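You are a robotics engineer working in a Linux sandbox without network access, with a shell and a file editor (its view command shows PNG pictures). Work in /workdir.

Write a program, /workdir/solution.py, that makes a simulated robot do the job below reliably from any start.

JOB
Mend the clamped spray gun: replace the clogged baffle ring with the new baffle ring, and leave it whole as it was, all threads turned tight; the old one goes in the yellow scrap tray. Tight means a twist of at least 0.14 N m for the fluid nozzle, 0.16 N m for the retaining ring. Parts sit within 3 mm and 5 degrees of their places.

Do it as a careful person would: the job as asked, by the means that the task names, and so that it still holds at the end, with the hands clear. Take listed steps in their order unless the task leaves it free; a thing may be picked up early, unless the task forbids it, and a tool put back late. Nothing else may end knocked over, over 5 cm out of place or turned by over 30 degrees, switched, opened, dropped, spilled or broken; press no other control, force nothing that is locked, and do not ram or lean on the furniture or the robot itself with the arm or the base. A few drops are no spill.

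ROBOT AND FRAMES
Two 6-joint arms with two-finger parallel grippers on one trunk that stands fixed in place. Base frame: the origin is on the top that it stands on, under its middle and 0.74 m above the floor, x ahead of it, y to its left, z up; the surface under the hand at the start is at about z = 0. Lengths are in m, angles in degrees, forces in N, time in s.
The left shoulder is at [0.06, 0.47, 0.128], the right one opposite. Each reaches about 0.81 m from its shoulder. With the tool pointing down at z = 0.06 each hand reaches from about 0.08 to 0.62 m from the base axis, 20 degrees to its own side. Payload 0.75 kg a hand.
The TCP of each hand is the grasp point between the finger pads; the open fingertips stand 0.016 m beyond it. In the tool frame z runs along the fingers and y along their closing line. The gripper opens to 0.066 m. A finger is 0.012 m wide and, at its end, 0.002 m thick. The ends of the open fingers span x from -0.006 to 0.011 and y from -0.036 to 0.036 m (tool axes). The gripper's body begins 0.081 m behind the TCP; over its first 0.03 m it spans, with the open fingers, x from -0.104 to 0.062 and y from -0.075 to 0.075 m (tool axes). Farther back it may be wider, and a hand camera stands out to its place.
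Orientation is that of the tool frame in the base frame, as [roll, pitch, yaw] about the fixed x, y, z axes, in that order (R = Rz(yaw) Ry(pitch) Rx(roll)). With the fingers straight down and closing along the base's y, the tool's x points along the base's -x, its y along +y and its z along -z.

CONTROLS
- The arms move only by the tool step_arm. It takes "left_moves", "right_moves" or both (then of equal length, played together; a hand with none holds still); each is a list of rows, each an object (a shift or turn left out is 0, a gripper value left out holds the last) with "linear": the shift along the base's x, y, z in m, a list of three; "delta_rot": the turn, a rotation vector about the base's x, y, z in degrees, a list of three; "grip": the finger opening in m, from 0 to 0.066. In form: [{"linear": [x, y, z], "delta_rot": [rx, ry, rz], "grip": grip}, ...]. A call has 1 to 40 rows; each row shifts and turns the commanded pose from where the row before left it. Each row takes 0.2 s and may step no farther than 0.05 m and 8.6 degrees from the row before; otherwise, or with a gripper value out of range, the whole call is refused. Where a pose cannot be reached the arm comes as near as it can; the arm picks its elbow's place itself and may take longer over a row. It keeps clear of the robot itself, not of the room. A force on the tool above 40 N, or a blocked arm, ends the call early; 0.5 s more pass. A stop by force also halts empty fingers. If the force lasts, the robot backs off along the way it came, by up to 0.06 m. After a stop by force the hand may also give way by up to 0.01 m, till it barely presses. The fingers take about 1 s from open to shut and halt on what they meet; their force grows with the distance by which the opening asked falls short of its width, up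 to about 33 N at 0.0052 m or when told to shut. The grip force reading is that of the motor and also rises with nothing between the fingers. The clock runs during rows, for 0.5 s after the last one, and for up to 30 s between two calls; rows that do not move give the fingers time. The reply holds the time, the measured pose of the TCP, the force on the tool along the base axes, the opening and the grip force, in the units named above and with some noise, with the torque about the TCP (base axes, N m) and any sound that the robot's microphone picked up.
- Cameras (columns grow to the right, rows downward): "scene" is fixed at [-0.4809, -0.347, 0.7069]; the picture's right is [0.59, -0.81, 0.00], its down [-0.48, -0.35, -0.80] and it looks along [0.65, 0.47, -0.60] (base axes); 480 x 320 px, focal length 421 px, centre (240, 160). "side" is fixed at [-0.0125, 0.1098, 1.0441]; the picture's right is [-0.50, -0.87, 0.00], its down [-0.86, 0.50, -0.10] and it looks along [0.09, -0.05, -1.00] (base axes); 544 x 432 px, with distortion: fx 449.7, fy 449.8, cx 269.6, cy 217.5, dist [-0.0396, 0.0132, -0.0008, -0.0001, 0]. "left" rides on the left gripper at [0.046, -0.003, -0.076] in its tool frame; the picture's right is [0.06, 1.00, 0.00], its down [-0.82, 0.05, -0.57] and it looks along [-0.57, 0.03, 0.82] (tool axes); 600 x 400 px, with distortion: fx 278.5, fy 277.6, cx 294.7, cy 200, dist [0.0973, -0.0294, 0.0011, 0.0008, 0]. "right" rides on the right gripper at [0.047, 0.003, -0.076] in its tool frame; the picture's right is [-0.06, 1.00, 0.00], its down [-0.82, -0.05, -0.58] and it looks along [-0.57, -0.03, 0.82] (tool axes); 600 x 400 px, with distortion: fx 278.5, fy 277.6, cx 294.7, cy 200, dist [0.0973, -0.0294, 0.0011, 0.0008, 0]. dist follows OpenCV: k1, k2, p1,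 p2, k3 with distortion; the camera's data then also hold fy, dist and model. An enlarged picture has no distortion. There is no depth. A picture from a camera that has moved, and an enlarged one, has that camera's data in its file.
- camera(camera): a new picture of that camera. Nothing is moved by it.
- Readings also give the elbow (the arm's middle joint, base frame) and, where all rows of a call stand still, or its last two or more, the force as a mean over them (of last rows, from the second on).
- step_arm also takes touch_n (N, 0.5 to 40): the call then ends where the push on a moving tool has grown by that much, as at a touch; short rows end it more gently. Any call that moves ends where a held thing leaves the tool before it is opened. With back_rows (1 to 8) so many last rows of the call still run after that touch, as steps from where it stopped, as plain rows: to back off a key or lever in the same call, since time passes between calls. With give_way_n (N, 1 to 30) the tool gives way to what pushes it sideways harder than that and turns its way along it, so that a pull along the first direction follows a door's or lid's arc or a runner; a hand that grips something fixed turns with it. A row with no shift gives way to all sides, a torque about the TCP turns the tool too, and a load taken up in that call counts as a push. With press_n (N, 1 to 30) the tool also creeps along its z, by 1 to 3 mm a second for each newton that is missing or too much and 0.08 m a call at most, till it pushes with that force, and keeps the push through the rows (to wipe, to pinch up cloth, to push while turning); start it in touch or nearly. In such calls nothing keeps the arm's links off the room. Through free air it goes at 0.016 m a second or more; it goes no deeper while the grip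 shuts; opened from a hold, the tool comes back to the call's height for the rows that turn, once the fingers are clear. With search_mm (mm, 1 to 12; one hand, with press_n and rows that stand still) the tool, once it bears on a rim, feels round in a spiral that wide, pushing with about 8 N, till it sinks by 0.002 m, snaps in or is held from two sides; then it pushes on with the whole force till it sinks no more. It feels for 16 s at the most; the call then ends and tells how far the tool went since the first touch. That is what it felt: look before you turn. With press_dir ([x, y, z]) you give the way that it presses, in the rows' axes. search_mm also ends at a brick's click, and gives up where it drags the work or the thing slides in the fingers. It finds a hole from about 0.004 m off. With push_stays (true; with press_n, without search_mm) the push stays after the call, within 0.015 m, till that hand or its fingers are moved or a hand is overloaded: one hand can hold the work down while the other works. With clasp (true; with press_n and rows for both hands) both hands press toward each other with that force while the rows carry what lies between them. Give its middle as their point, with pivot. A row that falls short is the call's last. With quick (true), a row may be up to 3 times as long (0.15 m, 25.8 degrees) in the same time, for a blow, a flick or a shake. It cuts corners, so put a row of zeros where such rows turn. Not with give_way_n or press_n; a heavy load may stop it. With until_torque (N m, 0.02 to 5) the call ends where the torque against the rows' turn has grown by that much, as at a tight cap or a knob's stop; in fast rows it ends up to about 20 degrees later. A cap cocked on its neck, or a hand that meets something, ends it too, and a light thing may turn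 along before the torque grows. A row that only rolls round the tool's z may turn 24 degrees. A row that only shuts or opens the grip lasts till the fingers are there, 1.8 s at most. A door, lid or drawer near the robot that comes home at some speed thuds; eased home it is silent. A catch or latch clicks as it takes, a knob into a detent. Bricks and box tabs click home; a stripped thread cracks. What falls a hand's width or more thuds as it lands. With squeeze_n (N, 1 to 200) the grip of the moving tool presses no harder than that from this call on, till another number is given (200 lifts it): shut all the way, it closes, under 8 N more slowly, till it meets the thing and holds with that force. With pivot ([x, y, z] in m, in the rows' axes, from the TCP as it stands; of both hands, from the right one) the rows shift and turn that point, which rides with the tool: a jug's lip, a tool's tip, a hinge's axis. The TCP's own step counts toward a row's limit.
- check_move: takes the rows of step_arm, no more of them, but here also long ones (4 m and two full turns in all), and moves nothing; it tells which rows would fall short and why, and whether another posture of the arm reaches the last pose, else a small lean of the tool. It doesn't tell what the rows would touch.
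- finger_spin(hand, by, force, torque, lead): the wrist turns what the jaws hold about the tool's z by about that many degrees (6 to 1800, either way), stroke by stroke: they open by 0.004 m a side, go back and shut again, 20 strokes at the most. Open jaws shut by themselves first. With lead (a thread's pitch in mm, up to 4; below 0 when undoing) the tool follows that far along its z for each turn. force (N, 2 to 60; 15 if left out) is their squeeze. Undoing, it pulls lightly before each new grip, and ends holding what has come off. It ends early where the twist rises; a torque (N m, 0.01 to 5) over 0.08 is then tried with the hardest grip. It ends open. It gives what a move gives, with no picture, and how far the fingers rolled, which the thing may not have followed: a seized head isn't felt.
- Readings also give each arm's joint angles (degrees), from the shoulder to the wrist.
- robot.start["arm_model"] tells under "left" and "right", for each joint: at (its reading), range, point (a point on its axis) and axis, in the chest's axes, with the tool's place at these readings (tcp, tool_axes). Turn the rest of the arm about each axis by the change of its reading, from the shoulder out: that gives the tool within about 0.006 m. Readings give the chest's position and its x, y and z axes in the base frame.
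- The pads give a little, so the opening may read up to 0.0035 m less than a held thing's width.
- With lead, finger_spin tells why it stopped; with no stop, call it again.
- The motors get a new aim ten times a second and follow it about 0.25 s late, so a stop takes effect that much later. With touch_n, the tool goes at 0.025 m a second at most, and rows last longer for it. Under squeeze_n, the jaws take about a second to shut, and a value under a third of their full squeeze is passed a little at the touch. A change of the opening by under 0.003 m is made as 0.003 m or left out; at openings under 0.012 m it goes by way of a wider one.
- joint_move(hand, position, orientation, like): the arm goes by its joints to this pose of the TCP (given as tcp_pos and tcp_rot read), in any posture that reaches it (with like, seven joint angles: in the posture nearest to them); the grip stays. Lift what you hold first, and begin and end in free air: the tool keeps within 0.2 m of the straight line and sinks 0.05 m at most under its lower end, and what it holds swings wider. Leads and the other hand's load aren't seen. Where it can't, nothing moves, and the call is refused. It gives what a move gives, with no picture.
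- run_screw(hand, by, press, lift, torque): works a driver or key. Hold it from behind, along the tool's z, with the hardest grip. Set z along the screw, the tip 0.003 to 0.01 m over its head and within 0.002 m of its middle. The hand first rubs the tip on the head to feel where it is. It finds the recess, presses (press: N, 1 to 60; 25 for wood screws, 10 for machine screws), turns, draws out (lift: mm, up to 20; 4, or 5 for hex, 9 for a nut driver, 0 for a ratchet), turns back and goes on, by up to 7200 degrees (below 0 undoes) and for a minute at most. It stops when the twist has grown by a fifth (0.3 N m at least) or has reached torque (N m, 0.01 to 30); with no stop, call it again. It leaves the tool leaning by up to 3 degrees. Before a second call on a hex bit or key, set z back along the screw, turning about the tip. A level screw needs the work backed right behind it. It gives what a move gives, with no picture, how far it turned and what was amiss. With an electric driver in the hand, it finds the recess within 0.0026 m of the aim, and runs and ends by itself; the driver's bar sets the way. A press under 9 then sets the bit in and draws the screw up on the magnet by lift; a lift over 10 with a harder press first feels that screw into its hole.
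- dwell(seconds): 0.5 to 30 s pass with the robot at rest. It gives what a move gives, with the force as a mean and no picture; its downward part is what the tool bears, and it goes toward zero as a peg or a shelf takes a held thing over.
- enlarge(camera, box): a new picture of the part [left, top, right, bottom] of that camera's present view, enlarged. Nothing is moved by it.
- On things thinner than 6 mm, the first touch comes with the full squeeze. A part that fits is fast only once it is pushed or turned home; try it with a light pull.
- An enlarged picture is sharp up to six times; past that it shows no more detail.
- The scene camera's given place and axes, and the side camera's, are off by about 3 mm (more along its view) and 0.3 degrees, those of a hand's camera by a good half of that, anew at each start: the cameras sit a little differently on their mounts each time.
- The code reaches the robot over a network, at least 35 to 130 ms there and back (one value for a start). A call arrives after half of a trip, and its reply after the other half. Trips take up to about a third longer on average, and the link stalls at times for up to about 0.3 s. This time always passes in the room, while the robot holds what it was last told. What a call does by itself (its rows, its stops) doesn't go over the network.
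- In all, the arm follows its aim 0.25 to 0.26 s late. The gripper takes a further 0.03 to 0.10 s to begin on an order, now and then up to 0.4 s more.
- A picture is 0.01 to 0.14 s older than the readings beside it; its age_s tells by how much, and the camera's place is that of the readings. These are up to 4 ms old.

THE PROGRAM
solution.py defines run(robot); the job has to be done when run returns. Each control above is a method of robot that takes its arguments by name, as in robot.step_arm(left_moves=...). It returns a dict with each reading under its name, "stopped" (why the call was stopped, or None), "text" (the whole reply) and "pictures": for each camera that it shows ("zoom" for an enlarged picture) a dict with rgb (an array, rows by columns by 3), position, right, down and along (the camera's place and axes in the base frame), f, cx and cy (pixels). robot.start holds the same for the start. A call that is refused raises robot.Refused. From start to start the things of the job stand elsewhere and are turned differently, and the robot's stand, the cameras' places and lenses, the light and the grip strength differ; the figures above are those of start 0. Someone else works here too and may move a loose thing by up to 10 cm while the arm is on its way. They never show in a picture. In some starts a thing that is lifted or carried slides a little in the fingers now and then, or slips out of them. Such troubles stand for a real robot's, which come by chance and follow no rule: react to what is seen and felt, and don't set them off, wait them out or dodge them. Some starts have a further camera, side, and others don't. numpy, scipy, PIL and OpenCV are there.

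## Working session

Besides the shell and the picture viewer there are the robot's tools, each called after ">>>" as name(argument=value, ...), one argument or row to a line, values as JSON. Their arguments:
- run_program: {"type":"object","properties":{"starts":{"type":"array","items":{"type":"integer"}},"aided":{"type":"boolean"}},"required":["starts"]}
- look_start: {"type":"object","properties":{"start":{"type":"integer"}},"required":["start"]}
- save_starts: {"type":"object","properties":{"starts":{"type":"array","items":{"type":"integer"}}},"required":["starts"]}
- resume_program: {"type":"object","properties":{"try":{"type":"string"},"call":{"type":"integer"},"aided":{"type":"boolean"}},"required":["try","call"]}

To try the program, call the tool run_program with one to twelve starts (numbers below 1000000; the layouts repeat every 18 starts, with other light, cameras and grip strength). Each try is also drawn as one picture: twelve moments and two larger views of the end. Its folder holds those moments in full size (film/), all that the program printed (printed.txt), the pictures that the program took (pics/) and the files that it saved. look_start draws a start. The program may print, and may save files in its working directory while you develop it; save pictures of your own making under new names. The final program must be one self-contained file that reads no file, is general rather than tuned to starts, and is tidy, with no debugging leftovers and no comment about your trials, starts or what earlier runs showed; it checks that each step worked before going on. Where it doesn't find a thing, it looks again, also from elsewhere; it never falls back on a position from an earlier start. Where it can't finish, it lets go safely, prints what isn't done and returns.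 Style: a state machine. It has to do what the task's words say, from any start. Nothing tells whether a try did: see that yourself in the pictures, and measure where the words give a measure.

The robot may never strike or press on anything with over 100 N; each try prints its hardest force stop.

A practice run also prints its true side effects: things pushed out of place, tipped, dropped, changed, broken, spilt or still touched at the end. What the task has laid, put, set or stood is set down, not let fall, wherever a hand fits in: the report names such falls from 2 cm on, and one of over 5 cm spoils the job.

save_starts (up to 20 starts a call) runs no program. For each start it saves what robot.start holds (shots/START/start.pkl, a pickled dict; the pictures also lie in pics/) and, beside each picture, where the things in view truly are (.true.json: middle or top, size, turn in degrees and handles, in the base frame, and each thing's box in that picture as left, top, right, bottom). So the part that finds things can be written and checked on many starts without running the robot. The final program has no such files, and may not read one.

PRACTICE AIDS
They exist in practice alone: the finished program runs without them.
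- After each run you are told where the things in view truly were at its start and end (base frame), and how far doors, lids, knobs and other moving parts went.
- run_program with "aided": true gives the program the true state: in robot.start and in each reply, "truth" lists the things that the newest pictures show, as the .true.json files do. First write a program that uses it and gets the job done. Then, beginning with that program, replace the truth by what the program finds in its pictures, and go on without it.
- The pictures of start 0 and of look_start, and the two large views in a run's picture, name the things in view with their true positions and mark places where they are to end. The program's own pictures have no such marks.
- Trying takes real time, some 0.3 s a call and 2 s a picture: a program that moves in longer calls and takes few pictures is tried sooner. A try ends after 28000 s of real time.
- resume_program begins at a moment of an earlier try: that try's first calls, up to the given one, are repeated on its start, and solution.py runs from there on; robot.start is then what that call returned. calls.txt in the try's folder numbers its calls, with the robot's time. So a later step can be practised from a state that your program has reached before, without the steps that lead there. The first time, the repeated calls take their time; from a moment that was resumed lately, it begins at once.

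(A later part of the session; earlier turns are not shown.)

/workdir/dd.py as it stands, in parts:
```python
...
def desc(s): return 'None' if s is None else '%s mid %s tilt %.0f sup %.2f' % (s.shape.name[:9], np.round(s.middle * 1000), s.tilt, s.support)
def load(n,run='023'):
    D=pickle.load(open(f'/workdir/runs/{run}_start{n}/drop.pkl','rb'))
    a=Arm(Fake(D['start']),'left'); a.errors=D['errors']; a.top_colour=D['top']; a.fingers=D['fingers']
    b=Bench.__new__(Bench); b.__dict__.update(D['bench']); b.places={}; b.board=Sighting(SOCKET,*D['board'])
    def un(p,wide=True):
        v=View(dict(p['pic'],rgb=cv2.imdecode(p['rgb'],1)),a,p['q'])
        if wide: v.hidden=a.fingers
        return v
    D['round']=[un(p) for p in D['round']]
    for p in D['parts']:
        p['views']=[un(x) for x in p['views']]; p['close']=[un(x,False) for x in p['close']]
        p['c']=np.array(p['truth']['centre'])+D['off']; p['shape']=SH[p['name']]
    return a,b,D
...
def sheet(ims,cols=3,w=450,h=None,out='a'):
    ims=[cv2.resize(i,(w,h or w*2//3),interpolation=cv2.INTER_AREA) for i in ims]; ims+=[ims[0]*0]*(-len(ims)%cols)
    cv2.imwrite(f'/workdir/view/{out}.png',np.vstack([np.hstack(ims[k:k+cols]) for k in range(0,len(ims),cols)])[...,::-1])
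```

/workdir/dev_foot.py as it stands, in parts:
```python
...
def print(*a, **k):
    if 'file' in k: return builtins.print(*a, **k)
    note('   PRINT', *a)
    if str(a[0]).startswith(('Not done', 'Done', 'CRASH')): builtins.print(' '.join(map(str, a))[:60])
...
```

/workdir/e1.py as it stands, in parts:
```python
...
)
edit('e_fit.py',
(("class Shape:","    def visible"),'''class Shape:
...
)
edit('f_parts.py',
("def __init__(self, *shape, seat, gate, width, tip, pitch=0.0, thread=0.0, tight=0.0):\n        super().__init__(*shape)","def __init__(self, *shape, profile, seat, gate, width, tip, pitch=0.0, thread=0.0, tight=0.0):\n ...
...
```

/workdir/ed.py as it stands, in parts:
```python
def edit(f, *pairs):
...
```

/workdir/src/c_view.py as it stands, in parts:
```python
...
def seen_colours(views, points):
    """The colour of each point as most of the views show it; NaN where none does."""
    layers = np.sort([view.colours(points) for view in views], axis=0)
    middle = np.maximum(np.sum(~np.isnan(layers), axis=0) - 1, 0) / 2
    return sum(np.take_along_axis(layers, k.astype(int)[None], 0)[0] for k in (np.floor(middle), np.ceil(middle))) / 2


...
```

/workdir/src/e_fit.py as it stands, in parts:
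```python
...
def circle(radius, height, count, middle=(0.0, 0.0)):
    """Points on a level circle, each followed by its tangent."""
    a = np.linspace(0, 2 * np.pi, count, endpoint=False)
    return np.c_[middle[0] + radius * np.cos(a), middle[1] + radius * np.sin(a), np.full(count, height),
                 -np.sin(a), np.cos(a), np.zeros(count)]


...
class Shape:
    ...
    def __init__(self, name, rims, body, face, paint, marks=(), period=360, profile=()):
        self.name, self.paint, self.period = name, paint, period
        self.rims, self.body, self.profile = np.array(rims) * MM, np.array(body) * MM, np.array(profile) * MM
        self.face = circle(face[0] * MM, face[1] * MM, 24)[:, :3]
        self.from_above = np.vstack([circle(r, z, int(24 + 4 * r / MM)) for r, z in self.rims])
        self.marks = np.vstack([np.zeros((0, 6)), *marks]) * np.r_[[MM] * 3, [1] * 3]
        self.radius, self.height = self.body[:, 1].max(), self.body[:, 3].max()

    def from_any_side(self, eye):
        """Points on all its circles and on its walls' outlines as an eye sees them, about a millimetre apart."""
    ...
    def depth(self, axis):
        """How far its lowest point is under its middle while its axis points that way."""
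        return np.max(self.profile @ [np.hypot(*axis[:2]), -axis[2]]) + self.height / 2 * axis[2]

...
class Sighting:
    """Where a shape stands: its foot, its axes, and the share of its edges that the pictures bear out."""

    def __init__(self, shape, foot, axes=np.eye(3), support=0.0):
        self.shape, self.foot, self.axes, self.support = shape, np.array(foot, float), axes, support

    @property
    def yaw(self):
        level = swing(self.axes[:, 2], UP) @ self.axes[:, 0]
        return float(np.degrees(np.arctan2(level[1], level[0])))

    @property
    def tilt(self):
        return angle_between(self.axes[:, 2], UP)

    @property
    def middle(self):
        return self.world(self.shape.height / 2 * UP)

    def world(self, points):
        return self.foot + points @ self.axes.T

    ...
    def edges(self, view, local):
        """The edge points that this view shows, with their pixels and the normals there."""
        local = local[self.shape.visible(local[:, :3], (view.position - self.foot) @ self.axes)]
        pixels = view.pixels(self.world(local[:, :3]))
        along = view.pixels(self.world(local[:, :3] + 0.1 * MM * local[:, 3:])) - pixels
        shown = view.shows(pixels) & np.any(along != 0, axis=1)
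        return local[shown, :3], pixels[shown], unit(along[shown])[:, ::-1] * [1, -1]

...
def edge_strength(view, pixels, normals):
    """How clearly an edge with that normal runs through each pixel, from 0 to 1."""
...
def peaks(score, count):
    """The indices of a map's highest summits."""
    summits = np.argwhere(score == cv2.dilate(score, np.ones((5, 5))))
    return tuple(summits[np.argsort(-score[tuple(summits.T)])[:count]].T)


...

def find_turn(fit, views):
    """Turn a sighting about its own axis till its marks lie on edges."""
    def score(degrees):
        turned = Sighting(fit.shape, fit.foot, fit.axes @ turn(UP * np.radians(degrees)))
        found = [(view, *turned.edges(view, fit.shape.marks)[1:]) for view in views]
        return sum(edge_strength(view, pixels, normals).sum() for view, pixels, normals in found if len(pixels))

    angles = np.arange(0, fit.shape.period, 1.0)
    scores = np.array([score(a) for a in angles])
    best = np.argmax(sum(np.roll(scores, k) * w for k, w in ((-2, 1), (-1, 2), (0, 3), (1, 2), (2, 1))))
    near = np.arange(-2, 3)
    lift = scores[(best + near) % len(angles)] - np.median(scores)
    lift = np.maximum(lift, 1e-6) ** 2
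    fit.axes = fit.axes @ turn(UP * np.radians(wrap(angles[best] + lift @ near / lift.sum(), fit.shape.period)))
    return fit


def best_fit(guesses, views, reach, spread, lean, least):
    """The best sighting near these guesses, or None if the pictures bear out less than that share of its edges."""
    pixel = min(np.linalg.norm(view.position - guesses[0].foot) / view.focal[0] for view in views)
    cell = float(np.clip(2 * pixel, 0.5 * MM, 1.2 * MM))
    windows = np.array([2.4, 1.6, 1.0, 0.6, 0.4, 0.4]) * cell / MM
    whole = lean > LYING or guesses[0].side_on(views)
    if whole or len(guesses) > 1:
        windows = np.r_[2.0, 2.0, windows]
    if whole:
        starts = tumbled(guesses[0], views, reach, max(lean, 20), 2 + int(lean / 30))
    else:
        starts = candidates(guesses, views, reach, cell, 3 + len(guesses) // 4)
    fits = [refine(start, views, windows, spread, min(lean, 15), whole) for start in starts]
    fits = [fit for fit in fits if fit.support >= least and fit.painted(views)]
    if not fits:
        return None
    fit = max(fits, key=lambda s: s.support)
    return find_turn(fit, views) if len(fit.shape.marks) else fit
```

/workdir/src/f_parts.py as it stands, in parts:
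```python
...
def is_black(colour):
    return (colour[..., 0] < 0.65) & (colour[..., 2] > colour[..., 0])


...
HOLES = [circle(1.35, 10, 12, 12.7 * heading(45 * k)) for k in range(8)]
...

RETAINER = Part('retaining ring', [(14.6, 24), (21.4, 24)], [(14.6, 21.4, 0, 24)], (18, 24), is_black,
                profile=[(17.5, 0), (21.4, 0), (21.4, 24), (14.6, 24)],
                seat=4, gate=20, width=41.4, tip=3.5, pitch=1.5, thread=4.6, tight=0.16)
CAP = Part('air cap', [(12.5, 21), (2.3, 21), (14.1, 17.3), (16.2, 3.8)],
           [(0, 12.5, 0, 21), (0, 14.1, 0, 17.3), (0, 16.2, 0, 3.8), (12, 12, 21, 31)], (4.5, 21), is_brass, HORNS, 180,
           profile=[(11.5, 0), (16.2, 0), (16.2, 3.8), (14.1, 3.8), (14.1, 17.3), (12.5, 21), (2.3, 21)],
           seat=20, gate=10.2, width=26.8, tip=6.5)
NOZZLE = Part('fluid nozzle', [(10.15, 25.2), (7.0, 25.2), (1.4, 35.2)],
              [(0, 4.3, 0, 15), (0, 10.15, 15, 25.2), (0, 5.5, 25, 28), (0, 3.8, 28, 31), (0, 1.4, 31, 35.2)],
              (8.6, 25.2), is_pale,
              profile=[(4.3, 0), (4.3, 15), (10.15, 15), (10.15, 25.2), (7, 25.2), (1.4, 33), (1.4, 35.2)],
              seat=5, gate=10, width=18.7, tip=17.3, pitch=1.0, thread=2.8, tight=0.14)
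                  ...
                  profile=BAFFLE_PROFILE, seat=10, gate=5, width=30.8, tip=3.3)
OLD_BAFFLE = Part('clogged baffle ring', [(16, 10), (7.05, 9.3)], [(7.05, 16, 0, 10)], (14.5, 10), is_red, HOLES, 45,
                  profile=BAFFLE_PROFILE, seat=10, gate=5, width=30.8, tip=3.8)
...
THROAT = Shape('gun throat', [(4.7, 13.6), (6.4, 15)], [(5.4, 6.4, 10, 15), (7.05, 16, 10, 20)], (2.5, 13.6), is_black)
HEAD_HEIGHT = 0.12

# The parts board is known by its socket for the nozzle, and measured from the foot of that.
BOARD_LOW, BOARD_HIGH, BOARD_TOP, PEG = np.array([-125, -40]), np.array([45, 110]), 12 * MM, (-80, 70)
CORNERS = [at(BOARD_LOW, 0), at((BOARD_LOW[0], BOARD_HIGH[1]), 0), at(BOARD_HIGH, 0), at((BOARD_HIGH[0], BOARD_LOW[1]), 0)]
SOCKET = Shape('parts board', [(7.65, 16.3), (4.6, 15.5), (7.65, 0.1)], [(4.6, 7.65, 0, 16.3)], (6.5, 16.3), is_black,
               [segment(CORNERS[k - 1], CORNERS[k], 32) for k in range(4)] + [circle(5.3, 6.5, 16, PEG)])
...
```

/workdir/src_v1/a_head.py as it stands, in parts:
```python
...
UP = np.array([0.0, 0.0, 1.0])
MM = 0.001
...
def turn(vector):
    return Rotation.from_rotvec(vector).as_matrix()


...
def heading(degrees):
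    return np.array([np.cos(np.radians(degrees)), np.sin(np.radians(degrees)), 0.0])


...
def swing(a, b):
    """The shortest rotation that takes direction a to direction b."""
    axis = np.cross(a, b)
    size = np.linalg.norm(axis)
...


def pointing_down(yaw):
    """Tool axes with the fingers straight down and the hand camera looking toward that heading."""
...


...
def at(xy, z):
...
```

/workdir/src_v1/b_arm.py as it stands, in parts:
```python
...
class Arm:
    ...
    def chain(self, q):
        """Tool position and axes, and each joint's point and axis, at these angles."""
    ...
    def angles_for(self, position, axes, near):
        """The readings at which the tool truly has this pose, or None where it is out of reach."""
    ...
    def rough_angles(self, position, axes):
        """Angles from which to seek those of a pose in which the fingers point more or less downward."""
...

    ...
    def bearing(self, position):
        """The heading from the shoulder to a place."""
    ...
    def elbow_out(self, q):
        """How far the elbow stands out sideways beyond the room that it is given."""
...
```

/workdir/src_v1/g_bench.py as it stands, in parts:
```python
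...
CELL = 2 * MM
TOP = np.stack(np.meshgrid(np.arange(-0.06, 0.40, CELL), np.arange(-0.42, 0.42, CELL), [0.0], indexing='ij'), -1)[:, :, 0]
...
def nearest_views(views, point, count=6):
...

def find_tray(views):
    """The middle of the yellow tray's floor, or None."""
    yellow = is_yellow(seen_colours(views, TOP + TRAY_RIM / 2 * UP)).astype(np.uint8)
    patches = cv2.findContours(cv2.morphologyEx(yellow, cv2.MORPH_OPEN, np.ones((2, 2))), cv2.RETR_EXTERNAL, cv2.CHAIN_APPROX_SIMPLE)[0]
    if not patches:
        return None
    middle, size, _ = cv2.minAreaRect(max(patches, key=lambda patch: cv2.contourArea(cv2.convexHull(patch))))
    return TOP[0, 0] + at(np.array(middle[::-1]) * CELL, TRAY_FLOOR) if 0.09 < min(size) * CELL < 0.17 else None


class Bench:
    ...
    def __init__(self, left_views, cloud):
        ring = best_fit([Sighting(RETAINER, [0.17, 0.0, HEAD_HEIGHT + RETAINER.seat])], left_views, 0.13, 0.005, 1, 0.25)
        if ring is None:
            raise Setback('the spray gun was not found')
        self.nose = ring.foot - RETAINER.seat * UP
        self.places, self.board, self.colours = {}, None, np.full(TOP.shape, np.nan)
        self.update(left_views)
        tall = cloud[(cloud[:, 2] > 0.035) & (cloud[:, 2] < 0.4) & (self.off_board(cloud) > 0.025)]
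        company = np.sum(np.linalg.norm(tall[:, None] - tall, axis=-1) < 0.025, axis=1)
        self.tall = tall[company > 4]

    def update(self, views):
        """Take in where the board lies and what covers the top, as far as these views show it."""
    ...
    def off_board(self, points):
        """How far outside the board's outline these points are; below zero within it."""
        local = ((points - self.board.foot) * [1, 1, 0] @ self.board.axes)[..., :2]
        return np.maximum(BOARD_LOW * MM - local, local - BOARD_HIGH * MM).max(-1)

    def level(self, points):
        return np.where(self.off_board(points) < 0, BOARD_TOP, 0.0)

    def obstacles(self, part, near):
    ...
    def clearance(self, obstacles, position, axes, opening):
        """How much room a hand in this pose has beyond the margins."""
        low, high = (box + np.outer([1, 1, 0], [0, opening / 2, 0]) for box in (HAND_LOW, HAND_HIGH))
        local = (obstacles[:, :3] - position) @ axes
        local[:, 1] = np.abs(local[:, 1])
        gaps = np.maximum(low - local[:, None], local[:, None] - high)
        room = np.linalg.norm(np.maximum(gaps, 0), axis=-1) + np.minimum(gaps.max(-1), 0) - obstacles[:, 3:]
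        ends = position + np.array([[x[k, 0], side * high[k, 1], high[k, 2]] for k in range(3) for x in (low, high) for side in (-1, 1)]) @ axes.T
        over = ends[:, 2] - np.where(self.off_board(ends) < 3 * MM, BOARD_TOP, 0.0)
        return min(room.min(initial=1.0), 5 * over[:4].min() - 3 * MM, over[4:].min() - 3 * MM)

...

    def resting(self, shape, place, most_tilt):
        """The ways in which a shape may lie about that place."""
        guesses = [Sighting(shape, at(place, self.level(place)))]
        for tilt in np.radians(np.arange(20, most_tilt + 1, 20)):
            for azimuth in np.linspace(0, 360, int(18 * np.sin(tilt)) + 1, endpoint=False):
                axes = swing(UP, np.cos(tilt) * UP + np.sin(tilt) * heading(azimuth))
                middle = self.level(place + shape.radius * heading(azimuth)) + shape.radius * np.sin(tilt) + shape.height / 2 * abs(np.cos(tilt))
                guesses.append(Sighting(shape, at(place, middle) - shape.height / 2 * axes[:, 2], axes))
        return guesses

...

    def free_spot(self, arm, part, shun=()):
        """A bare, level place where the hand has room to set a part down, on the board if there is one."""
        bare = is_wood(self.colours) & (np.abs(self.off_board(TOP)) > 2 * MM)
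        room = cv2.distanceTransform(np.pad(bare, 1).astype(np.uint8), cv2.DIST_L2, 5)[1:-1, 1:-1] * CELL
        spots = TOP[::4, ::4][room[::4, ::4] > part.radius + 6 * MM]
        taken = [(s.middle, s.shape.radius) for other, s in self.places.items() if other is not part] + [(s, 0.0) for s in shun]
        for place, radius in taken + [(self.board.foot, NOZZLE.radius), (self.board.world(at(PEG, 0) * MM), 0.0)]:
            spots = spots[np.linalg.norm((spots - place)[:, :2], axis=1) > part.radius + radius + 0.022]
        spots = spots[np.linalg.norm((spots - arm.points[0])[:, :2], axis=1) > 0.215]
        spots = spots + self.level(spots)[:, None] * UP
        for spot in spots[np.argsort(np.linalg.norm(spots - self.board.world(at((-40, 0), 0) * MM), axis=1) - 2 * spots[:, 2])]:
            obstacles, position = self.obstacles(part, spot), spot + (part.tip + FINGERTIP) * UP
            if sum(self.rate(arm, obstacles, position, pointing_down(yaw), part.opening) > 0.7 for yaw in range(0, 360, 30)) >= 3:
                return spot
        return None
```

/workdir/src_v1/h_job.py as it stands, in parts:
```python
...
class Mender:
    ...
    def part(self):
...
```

View /workdir/view/a.png

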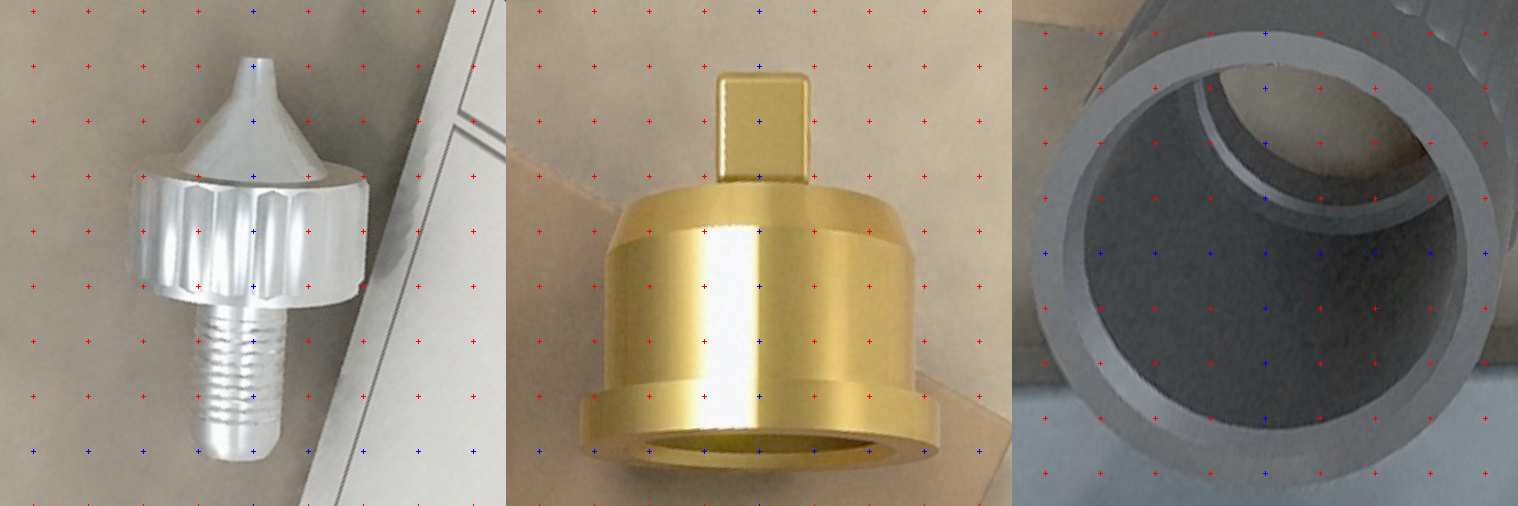

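```bash
cd /workdir; cat > e2.py <<'E'
from ed import edit
edit('f_parts.py',
("[(14.6, 21.4, 0, 24)], (18, 24), is_black,","[(18.4, 21.4, 0, 24), (16.7, 21.4, 2, 24), (14.6, 21.4, 21, 24)],\n                (18, 24), is_black,"),
("\n                profile=[(17.5, 0), (21.4, 0), (21.4, 24), (14.6, 24)],"," profile=[(16.7, 1.7), (18.4, 0), (21.2, 0), (21.4, 24), (14.6, 24)],"),
("[(11.5, 0), (16.2, 0)","[(11.9, 0), (16.2, 0)"),
("[(4.3, 0), (4.3, 15), (10.15, 15), (10.15, 25.2), (7, 25.2), (1.4, 33), (1.4, 35.2)]","[(3.1, 0), (4, 1.5), (4, 15), (10.15, 15), (10.15, 25.2), (7, 25.2), (2.1, 31.5), (1.4, 35.2)]"),
("[(0, 4.3, 0, 15), (0, 10.15","[(0, 3.1, 0, 15), (0, 4, 1.5, 15), (0, 10.15"),
("is_red, HOLES, 45,","is_red,"),
)
edit('e_fit.py',
("""    def world(self, points):""","""    @property
    def bottom(self):
        return self.middle[2] - self.shape.depth(self.axes[:, 2])

    def flipped(self):
        return Sighting(self.shape, self.world(self.shape.height * UP), self.axes * [1, -1, -1], self.support)

    def world(self, points):"""),
("""        self.radius, self.height = self.body[:, 1].max(), self.body[:, 3].max()
""","""        self.radius, self.height = self.body[:, 1].max(), self.body[:, 3].max()
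        self.reversible = len(profile) > 0 and profile[0][0] == profile[-1][0]
"""),
(("def find_turn","    angles = np.arange(0, fit"),'''def marks_seen(fit, views, degrees=0.0):
    """How well the views bear out a sighting's marks once it is turned by so much; below zero where they are missing."""
    turned = Sighting(fit.shape, fit.foot, fit.axes @ turn(UP * np.radians(degrees)))
    found = [(view, *turned.edges(view, fit.shape.marks)[1:]) for view in views]
    return sum(np.sum(edge_strength(view, pixels, normals) - 0.25) for view, pixels, normals in found if len(pixels))


def find_turn(fit, views):
    """Turn a sighting about its own axis till its marks lie on edges."""
    if len(fit.shape.marks) == 0:
        return fit
'''),
("np.array([score(a) for a in angles])","np.array([marks_seen(fit, views, a) for a in angles])"),
("""    return find_turn(fit, views) if len(fit.shape.marks) else fit
""","""    ways = [find_turn(way, views) for way in ([fit, fit.flipped()] if fit.shape.reversible else [fit])]
    return max(ways, key=lambda way: marks_seen(way, views) - way.tilt / 180)
"""),
)
edit('g_bench.py',
(("    def resting(self","    def free_spot"),'''    def possible(self, sighting):
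        """Whether a part can lie so: not sunk into the gun or the top, and not in the air."""
        if sighting is None:
            return False
        if np.linalg.norm((sighting.middle - self.nose)[:2]) < 0.04 and sighting.bottom > 0.08:
            return sighting.middle[2] > self.nose[2] + sighting.shape.seat + sighting.shape.height / 2 - 5 * MM
        return -6 * MM < sighting.bottom < 0.04

    def find(self, part, views):
        """Look for a part, however it lies: on the nose, and on the top wherever a patch has its colour and size."""
        middles = TOP + (self.level(TOP)[..., None] + part.depth(UP) / 2 + part.radius / 2) * UP
        size = int(part.radius / CELL)
        paint = cv2.GaussianBlur(part.paint(seen_colours(views, middles)).astype(np.float32), (0, 0), 0.5 * size)
        around = cv2.circle(np.zeros((4 * size + 5,) * 2, np.uint8), (2 * size + 2,) * 2, 2 * size + 2, 1)
        fits = []
        for middle in (*middles[peaks(paint - cv2.dilate(paint, around), 5)], self.nose + (part.seat + part.height / 2 + 9 * MM) * UP):
            near = nearest_views(views, middle, 4)
            if len(near) > 1:
                fits.append(best_fit([Sighting(part, middle - part.height / 2 * UP)], near, 0.015, 0.01, 180, 0.0))
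        self.fits = fits
        return max(filter(self.possible, fits), key=lambda s: s.support, default=None)

'''),
("""    def level(self, points):
        return np.where(self.off_board(points) < 0, BOARD_TOP, 0.0)
""","""    def off_vice(self, points):
        local = (points - self.nose) @ np.array([self.handle, np.cross(UP, self.handle)]).T
        return np.maximum(VICE_LOW * MM - local, local - VICE_HIGH * MM).max(-1)

    def level(self, points, margin=0.0):
        \"\"\"The height of what is under these points, or within a margin of that.\"\"\"
        return np.maximum(BOARD_TOP * (self.off_board(points) < margin), VICE_TOP * (self.off_vice(points) < margin))
"""),
("""        self.update(left_views)
""","""        dark = TOP[is_black(seen_colours(left_views, TOP + VICE_TOP * UP))]
        self.handle = max(map(heading, range(0, 360, 2)), key=lambda way: np.sum(outside(dark, self.nose, way, VICE) < 0))
        self.update(left_views)
"""),
(("        local = ((points - self.board.foot)","    def level(self, points, margin"),"""        return outside(points, self.board.foot, heading(self.board.yaw), BOARD)

"""),
("self.off_vice(points) < margin","outside(points, self.nose, self.handle, VICE) < margin"),
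("def find_tray","""def outside(points, origin, way, box):
    \"\"\"How far these points are outside a level box (two corners, in mm along and across a way); below zero within it.\"\"\"
    local = (points - origin) @ np.array([way, np.cross(UP, way)]).T
    return np.maximum(box[0] * MM - local, local - box[1] * MM).max(-1)


def find_tray"""),
("""        \"\"\"How far outside the board's outline these points are; below zero within it.\"\"\"\n""",""),
("over = ends[:, 2] - np.where(self.off_board(ends) < 3 * MM, BOARD_TOP, 0.0)","over = ends[:, 2] - self.level(ends, 3 * MM)"),
)
edit('f_parts.py',
("""BOARD_LOW, BOARD_HIGH, BOARD_TOP, PEG = np.array([-125, -40]), np.array([45, 110]), 12 * MM, (-80, 70)
CORNERS = [at(BOARD_LOW, 0), at((BOARD_LOW[0], BOARD_HIGH[1]), 0), at(BOARD_HIGH, 0), at((BOARD_HIGH[0], BOARD_LOW[1]), 0)]
""","""BOARD, BOARD_TOP, PEG = np.array([[-125, -40], [45, 110]]), 12 * MM, (-80, 70)
CORNERS = [(BOARD[i, 0], BOARD[j, 1], 0) for i, j in ((0, 0), (0, 1), (1, 1), (1, 0))]
"""),
("HEAD_HEIGHT = 0.12\n","""
# The vice's plate, and columns (place, radius, height) round the gun and the jaws, in mm from the nose toward the handle.
VICE, VICE_TOP, HEAD_HEIGHT = np.array([[-70, -55], [130, 55]]), 14 * MM, 0.12
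GUN = np.array([(0, 21, 172), (-28, 13, 112), (35, 13, 90), (70, 38, 72), (112, 13, 55)]) * MM
"""))
E
python3 e2.py; sed -i 's/b.places={}; /b.places={}; b.handle=heading(-90); /' dd.py
cat > t29.py <<'E'
from dd import *
for n in map(int,sys.argv[1:]):
    a,b,D=load(n)
    for p in D['parts']:
        sh=p['shape']; t=time.time(); f=b.find(sh,p['views']+D['round'])
        if p['c'][2]<0: continue
        err=np.linalg.norm(f.middle-p['c'])*1000 if f else -1
        print(n,desc(f),'| err %.0f tilt %d'%(err,p['truth']['tilt']),'others',[round(x.support,2) for x in b.fits if x and (not f or np.linalg.norm(x.middle-f.middle)>0.008) and b.possible(x)],'%.0fs'%(time.time()-t),flush=True)
E
export OMP_NUM_THREADS=1; python3 t29.py 20 24 37 39 > o1 & python3 t29.py 43 45 49 > o2; wait; cat o1 o2
```

```text
20 retaining mid [128. 185.  20.] tilt 30 sup 0.80 | err 1 tilt 30 others [0.33] 20s
20 air cap mid [256. 119.  16.] tilt 5 sup 0.54 | err 1 tilt 0 others [0.31] 26s
20 fluid noz mid [ 167. -406.   13.] tilt 112 sup 0.35 | err 535 tilt 90 others [] 12s
20 clogged b mid [154. 171.  17.] tilt 89 sup 0.63 | err 1 tilt 90 others [0.5, 0.4] 16s
24 retaining mid [343. 159.  24.] tilt 49 sup 0.34 | err 211 tilt 0 others [0.27, 0.24] 25s
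24 air cap mid [71. 34. 17.] tilt 96 sup 0.34 | err 3 tilt 99 others [0.3] 17s
24 fluid noz mid [205. 139.  13.] tilt 131 sup 0.39 | err 0 tilt 131 others [0.31, 0.29] 9s
24 clogged b mid [59. 47. 16.] tilt 81 sup 0.28 | err 90 tilt 180 others [] 10s
24 new baffl mid [-5. 91. 13.] tilt 153 sup 0.81 | err 2 tilt 153 others [0.42] 6s
37 retaining mid [130.  47. 138.] tilt 41 sup 0.32 | err 157 tilt 21 others [] 27s
37 air cap mid [ 90. 158.  14.] tilt 97 sup 0.40 | err 1 tilt 98 others [0.27] 22s
37 fluid noz mid [ 61. 130.  23.] tilt 126 sup 0.24 | err 76 tilt 65 others [0.17] 16s
37 clogged b mid [ 34. 212.  17.] tilt 4 sup 0.64 | err 1 tilt 0 others [] 9s
37 new baffl mid [ 61. 132.  37.] tilt 94 sup 0.64 | err 1 tilt 94 others [0.5, 0.45, 0.33] 11s
39 retaining mid [254. 238.  33.] tilt 79 sup 0.43 | err 183 tilt 21 others [] 19s
39 air cap mid [  4. 143.  14.] tilt 101 sup 0.56 | err 1 tilt 98 others [0.33, 0.35] 17s
39 fluid noz mid [ 81. 149.  30.] tilt 154 sup 0.47 | err 72 tilt 131 others [0.41] 8s
39 clogged b mid [  9. 143.   9.] tilt 19 sup 0.48 | err 75 tilt 26 others [0.42] 11s
39 new baffl mid [ 86. 150.  29.] tilt 46 sup 0.87 | err 2 tilt 46 others [0.35, 0.39] 10s
43 retaining mid [112. 150.  13.] tilt 1 sup 0.73 | err 2 tilt 0 others [0.61] 17s
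43 air cap mid [228. 180.  13.] tilt 116 sup 0.41 | err 7 tilt 98 others [] 29s
43 fluid noz mid [113. 184.  31.] tilt 2 sup 0.63 | err 2 tilt 0 others [0.4] 14s
43 clogged b mid [26. 89.  7.] tilt 3 sup 0.77 | err 3 tilt 0 others [] 19s
43 new baffl mid [ 312. -167.   51.] tilt 57 sup 0.67 | err 297 tilt 180 others [0.35] 9s
45 retaining mid [267. -89.  26.] tilt 90 sup 0.40 | err 308 tilt 0 others [0.32] 14s
45 air cap mid [128. 186.  35.] tilt 9 sup 0.42 | err 52 tilt 99 others [0.32] 19s
45 fluid noz mid [126.  -5. 138.] tilt 125 sup 0.35 | err 189 tilt 65 others [] 8s
45 clogged b mid [161. 136.   6.] tilt 8 sup 0.63 | err 1 tilt 180 others [] 12s
45 new baffl mid [128. 132.   5.] tilt 179 sup 0.86 | err 1 tilt 180 others [0.69] 4s
49 retaining mid [121. 129.  24.] tilt 149 sup 0.63 | err 1 tilt 149 others [0.36, 0.26, 0.11, 0.33] 29s
49 air cap mid [109.  78.  29.] tilt 96 sup 0.40 | err 1 tilt 99 others [0.35] 15s
49 fluid noz mid [ 161. -426.    5.] tilt 92 sup 0.37 | err 557 tilt 90 others [0.05, 0.26] 13s
49 clogged b mid [146.  81.  30.] tilt 89 sup 0.53 | err 1 tilt 90 others [] 11s
49 new baffl mid [116. 171.  17.] tilt 1 sup 0.84 | err 1 tilt 0 others [0.54] 7s
```

```bash
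cd /workdir; cat > t30.py <<'E'
from dd import *
ims=[]
def show(c): return np.nan_to_num(np.clip(c*130*[1.15,1,.85],0,255)).astype(np.uint8)[::-1,::-1][:, :300]
for n in (20,45,49):
    a,b,D=load(n); ims.append(show(b.colours))
    for i in (0,2):
        p=D['parts'][i]; vs=p['views']+D['round']
        im=show(seen_colours(vs,TOP+(b.level(TOP)[...,None]+0.008)*UP)).copy(); q=(p['c']-TOP[0,0])/CELL
        cv2.circle(im,(int(TOP.shape[1]-1-q[1]),int(TOP.shape[0]-1-q[0])),15,(0,255,0)); ims.append(im)
sheet(ims,3,480,368)
E
python3 t30.py
```

```text
(no output)
```

View /workdir/view/a.png

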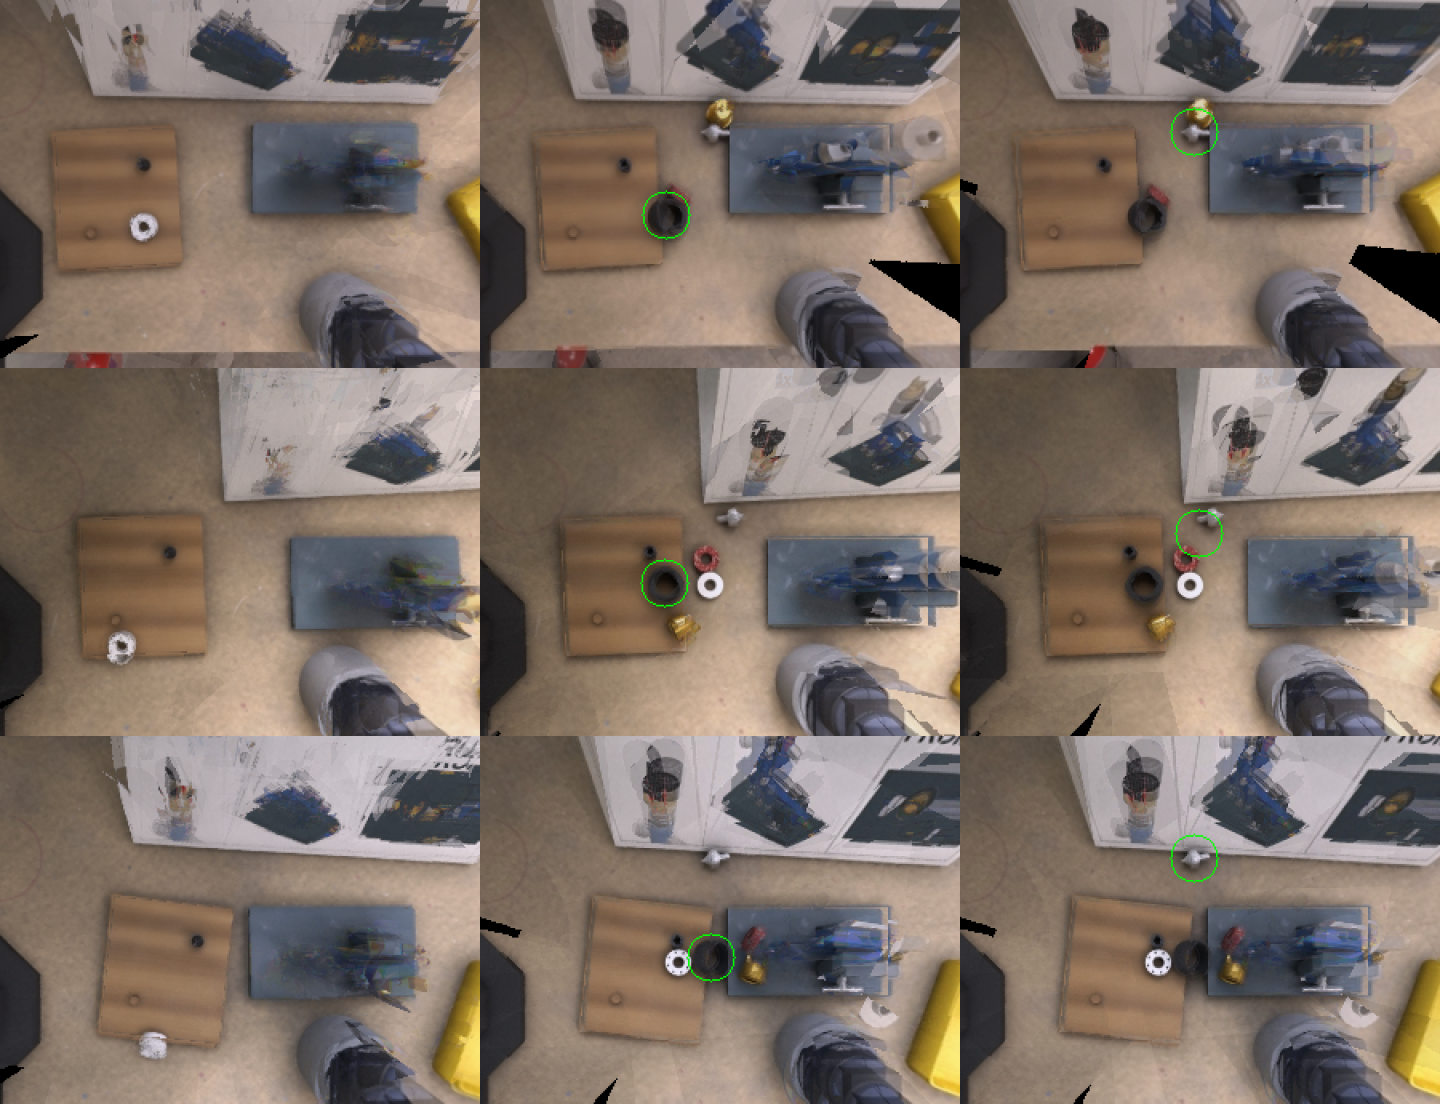

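```bash
cd /workdir; python3 - <<'E'
from dd import *
a,b,D=load(20)
p,r,pts,ax=a.chain(a.q_home); print(p,'\n',pts,np.degrees(a.q_home),np.degrees(a.limits).T)
for pos in ([.13,.24,.03],[.2,.12,.02],[.05,.12,.02]):
  pos=np.array(pos)
  for az in (0,90,180,270):
    axes=swing(-UP,-UP*np.cos(.75)+np.sin(.75)*heading(az+a.bearing(pos)))@pointing_down(a.bearing(pos)); q=a.angles_for(pos,axes,a.rough_angles(pos,axes))
    print(pos,az,None if q is None else (np.round(np.degrees(q)),round(a.elbow_out(q),3)))
E
```

```text
[0.29 0.2  0.32] 
 [[0.06 0.47 0.08]
 [0.06 0.47 0.13]
 [0.11 0.42 0.43]
 [0.23 0.27 0.49]
 [0.29 0.2  0.52]
 [0.29 0.2  0.42]] [ 49.2    2.35  68.65  -0.09 109.64  49.13] [[-175. -104.    2. -175. -105. -175.]
 [ 175.   70.  178.  175.  126.  175.]]
[0.13 0.24 0.03] 0 (array([ 74., -22., 169.,  -4.,  -8.,   0.]), np.float64(0.023))
[0.13 0.24 0.03] 90 (array([104.,   8., 136., -44.,  69.,  56.]), np.float64(-0.129))
[0.13 0.24 0.03] 180 (array([ 74.,  22., 114.,  -4.,  91.,   0.]), np.float64(-0.19))
[0.13 0.24 0.03] 270 (array([ 45.,   8., 136.,  36.,  69., -56.]), np.float64(-0.102))
[0.2  0.12 0.02] 0 (array([ 70.,   5., 144.,  -4.,  -9.,   0.]), np.float64(-0.112))
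[0.2  0.12 0.02] 90 (array([ 89.,  26., 108., -47.,  73.,  44.]), np.float64(-0.216))
[0.2  0.12 0.02] 180 (array([ 70.,  44.,  75.,  -4., 107.,   0.]), np.float64(-0.264))
[0.2  0.12 0.02] 270 (array([ 50.,  26., 108.,  39.,  73., -44.]), np.float64(-0.172))
[0.05 0.12 0.02] 0 (array([ 93.,   2., 149.,  -4., -11.,   0.]), np.float64(-0.099))
[0.05 0.12 0.02] 90 (array([114.,  23., 114., -47.,  71.,  46.]), np.float64(-0.187))
[0.05 0.12 0.02] 180 (array([ 93.,  39.,  84.,  -4., 103.,   0.]), np.float64(-0.265))
[0.05 0.12 0.02] 270 (array([ 72.,  23., 114.,  39.,  71., -46.]), np.float64(-0.193))
```

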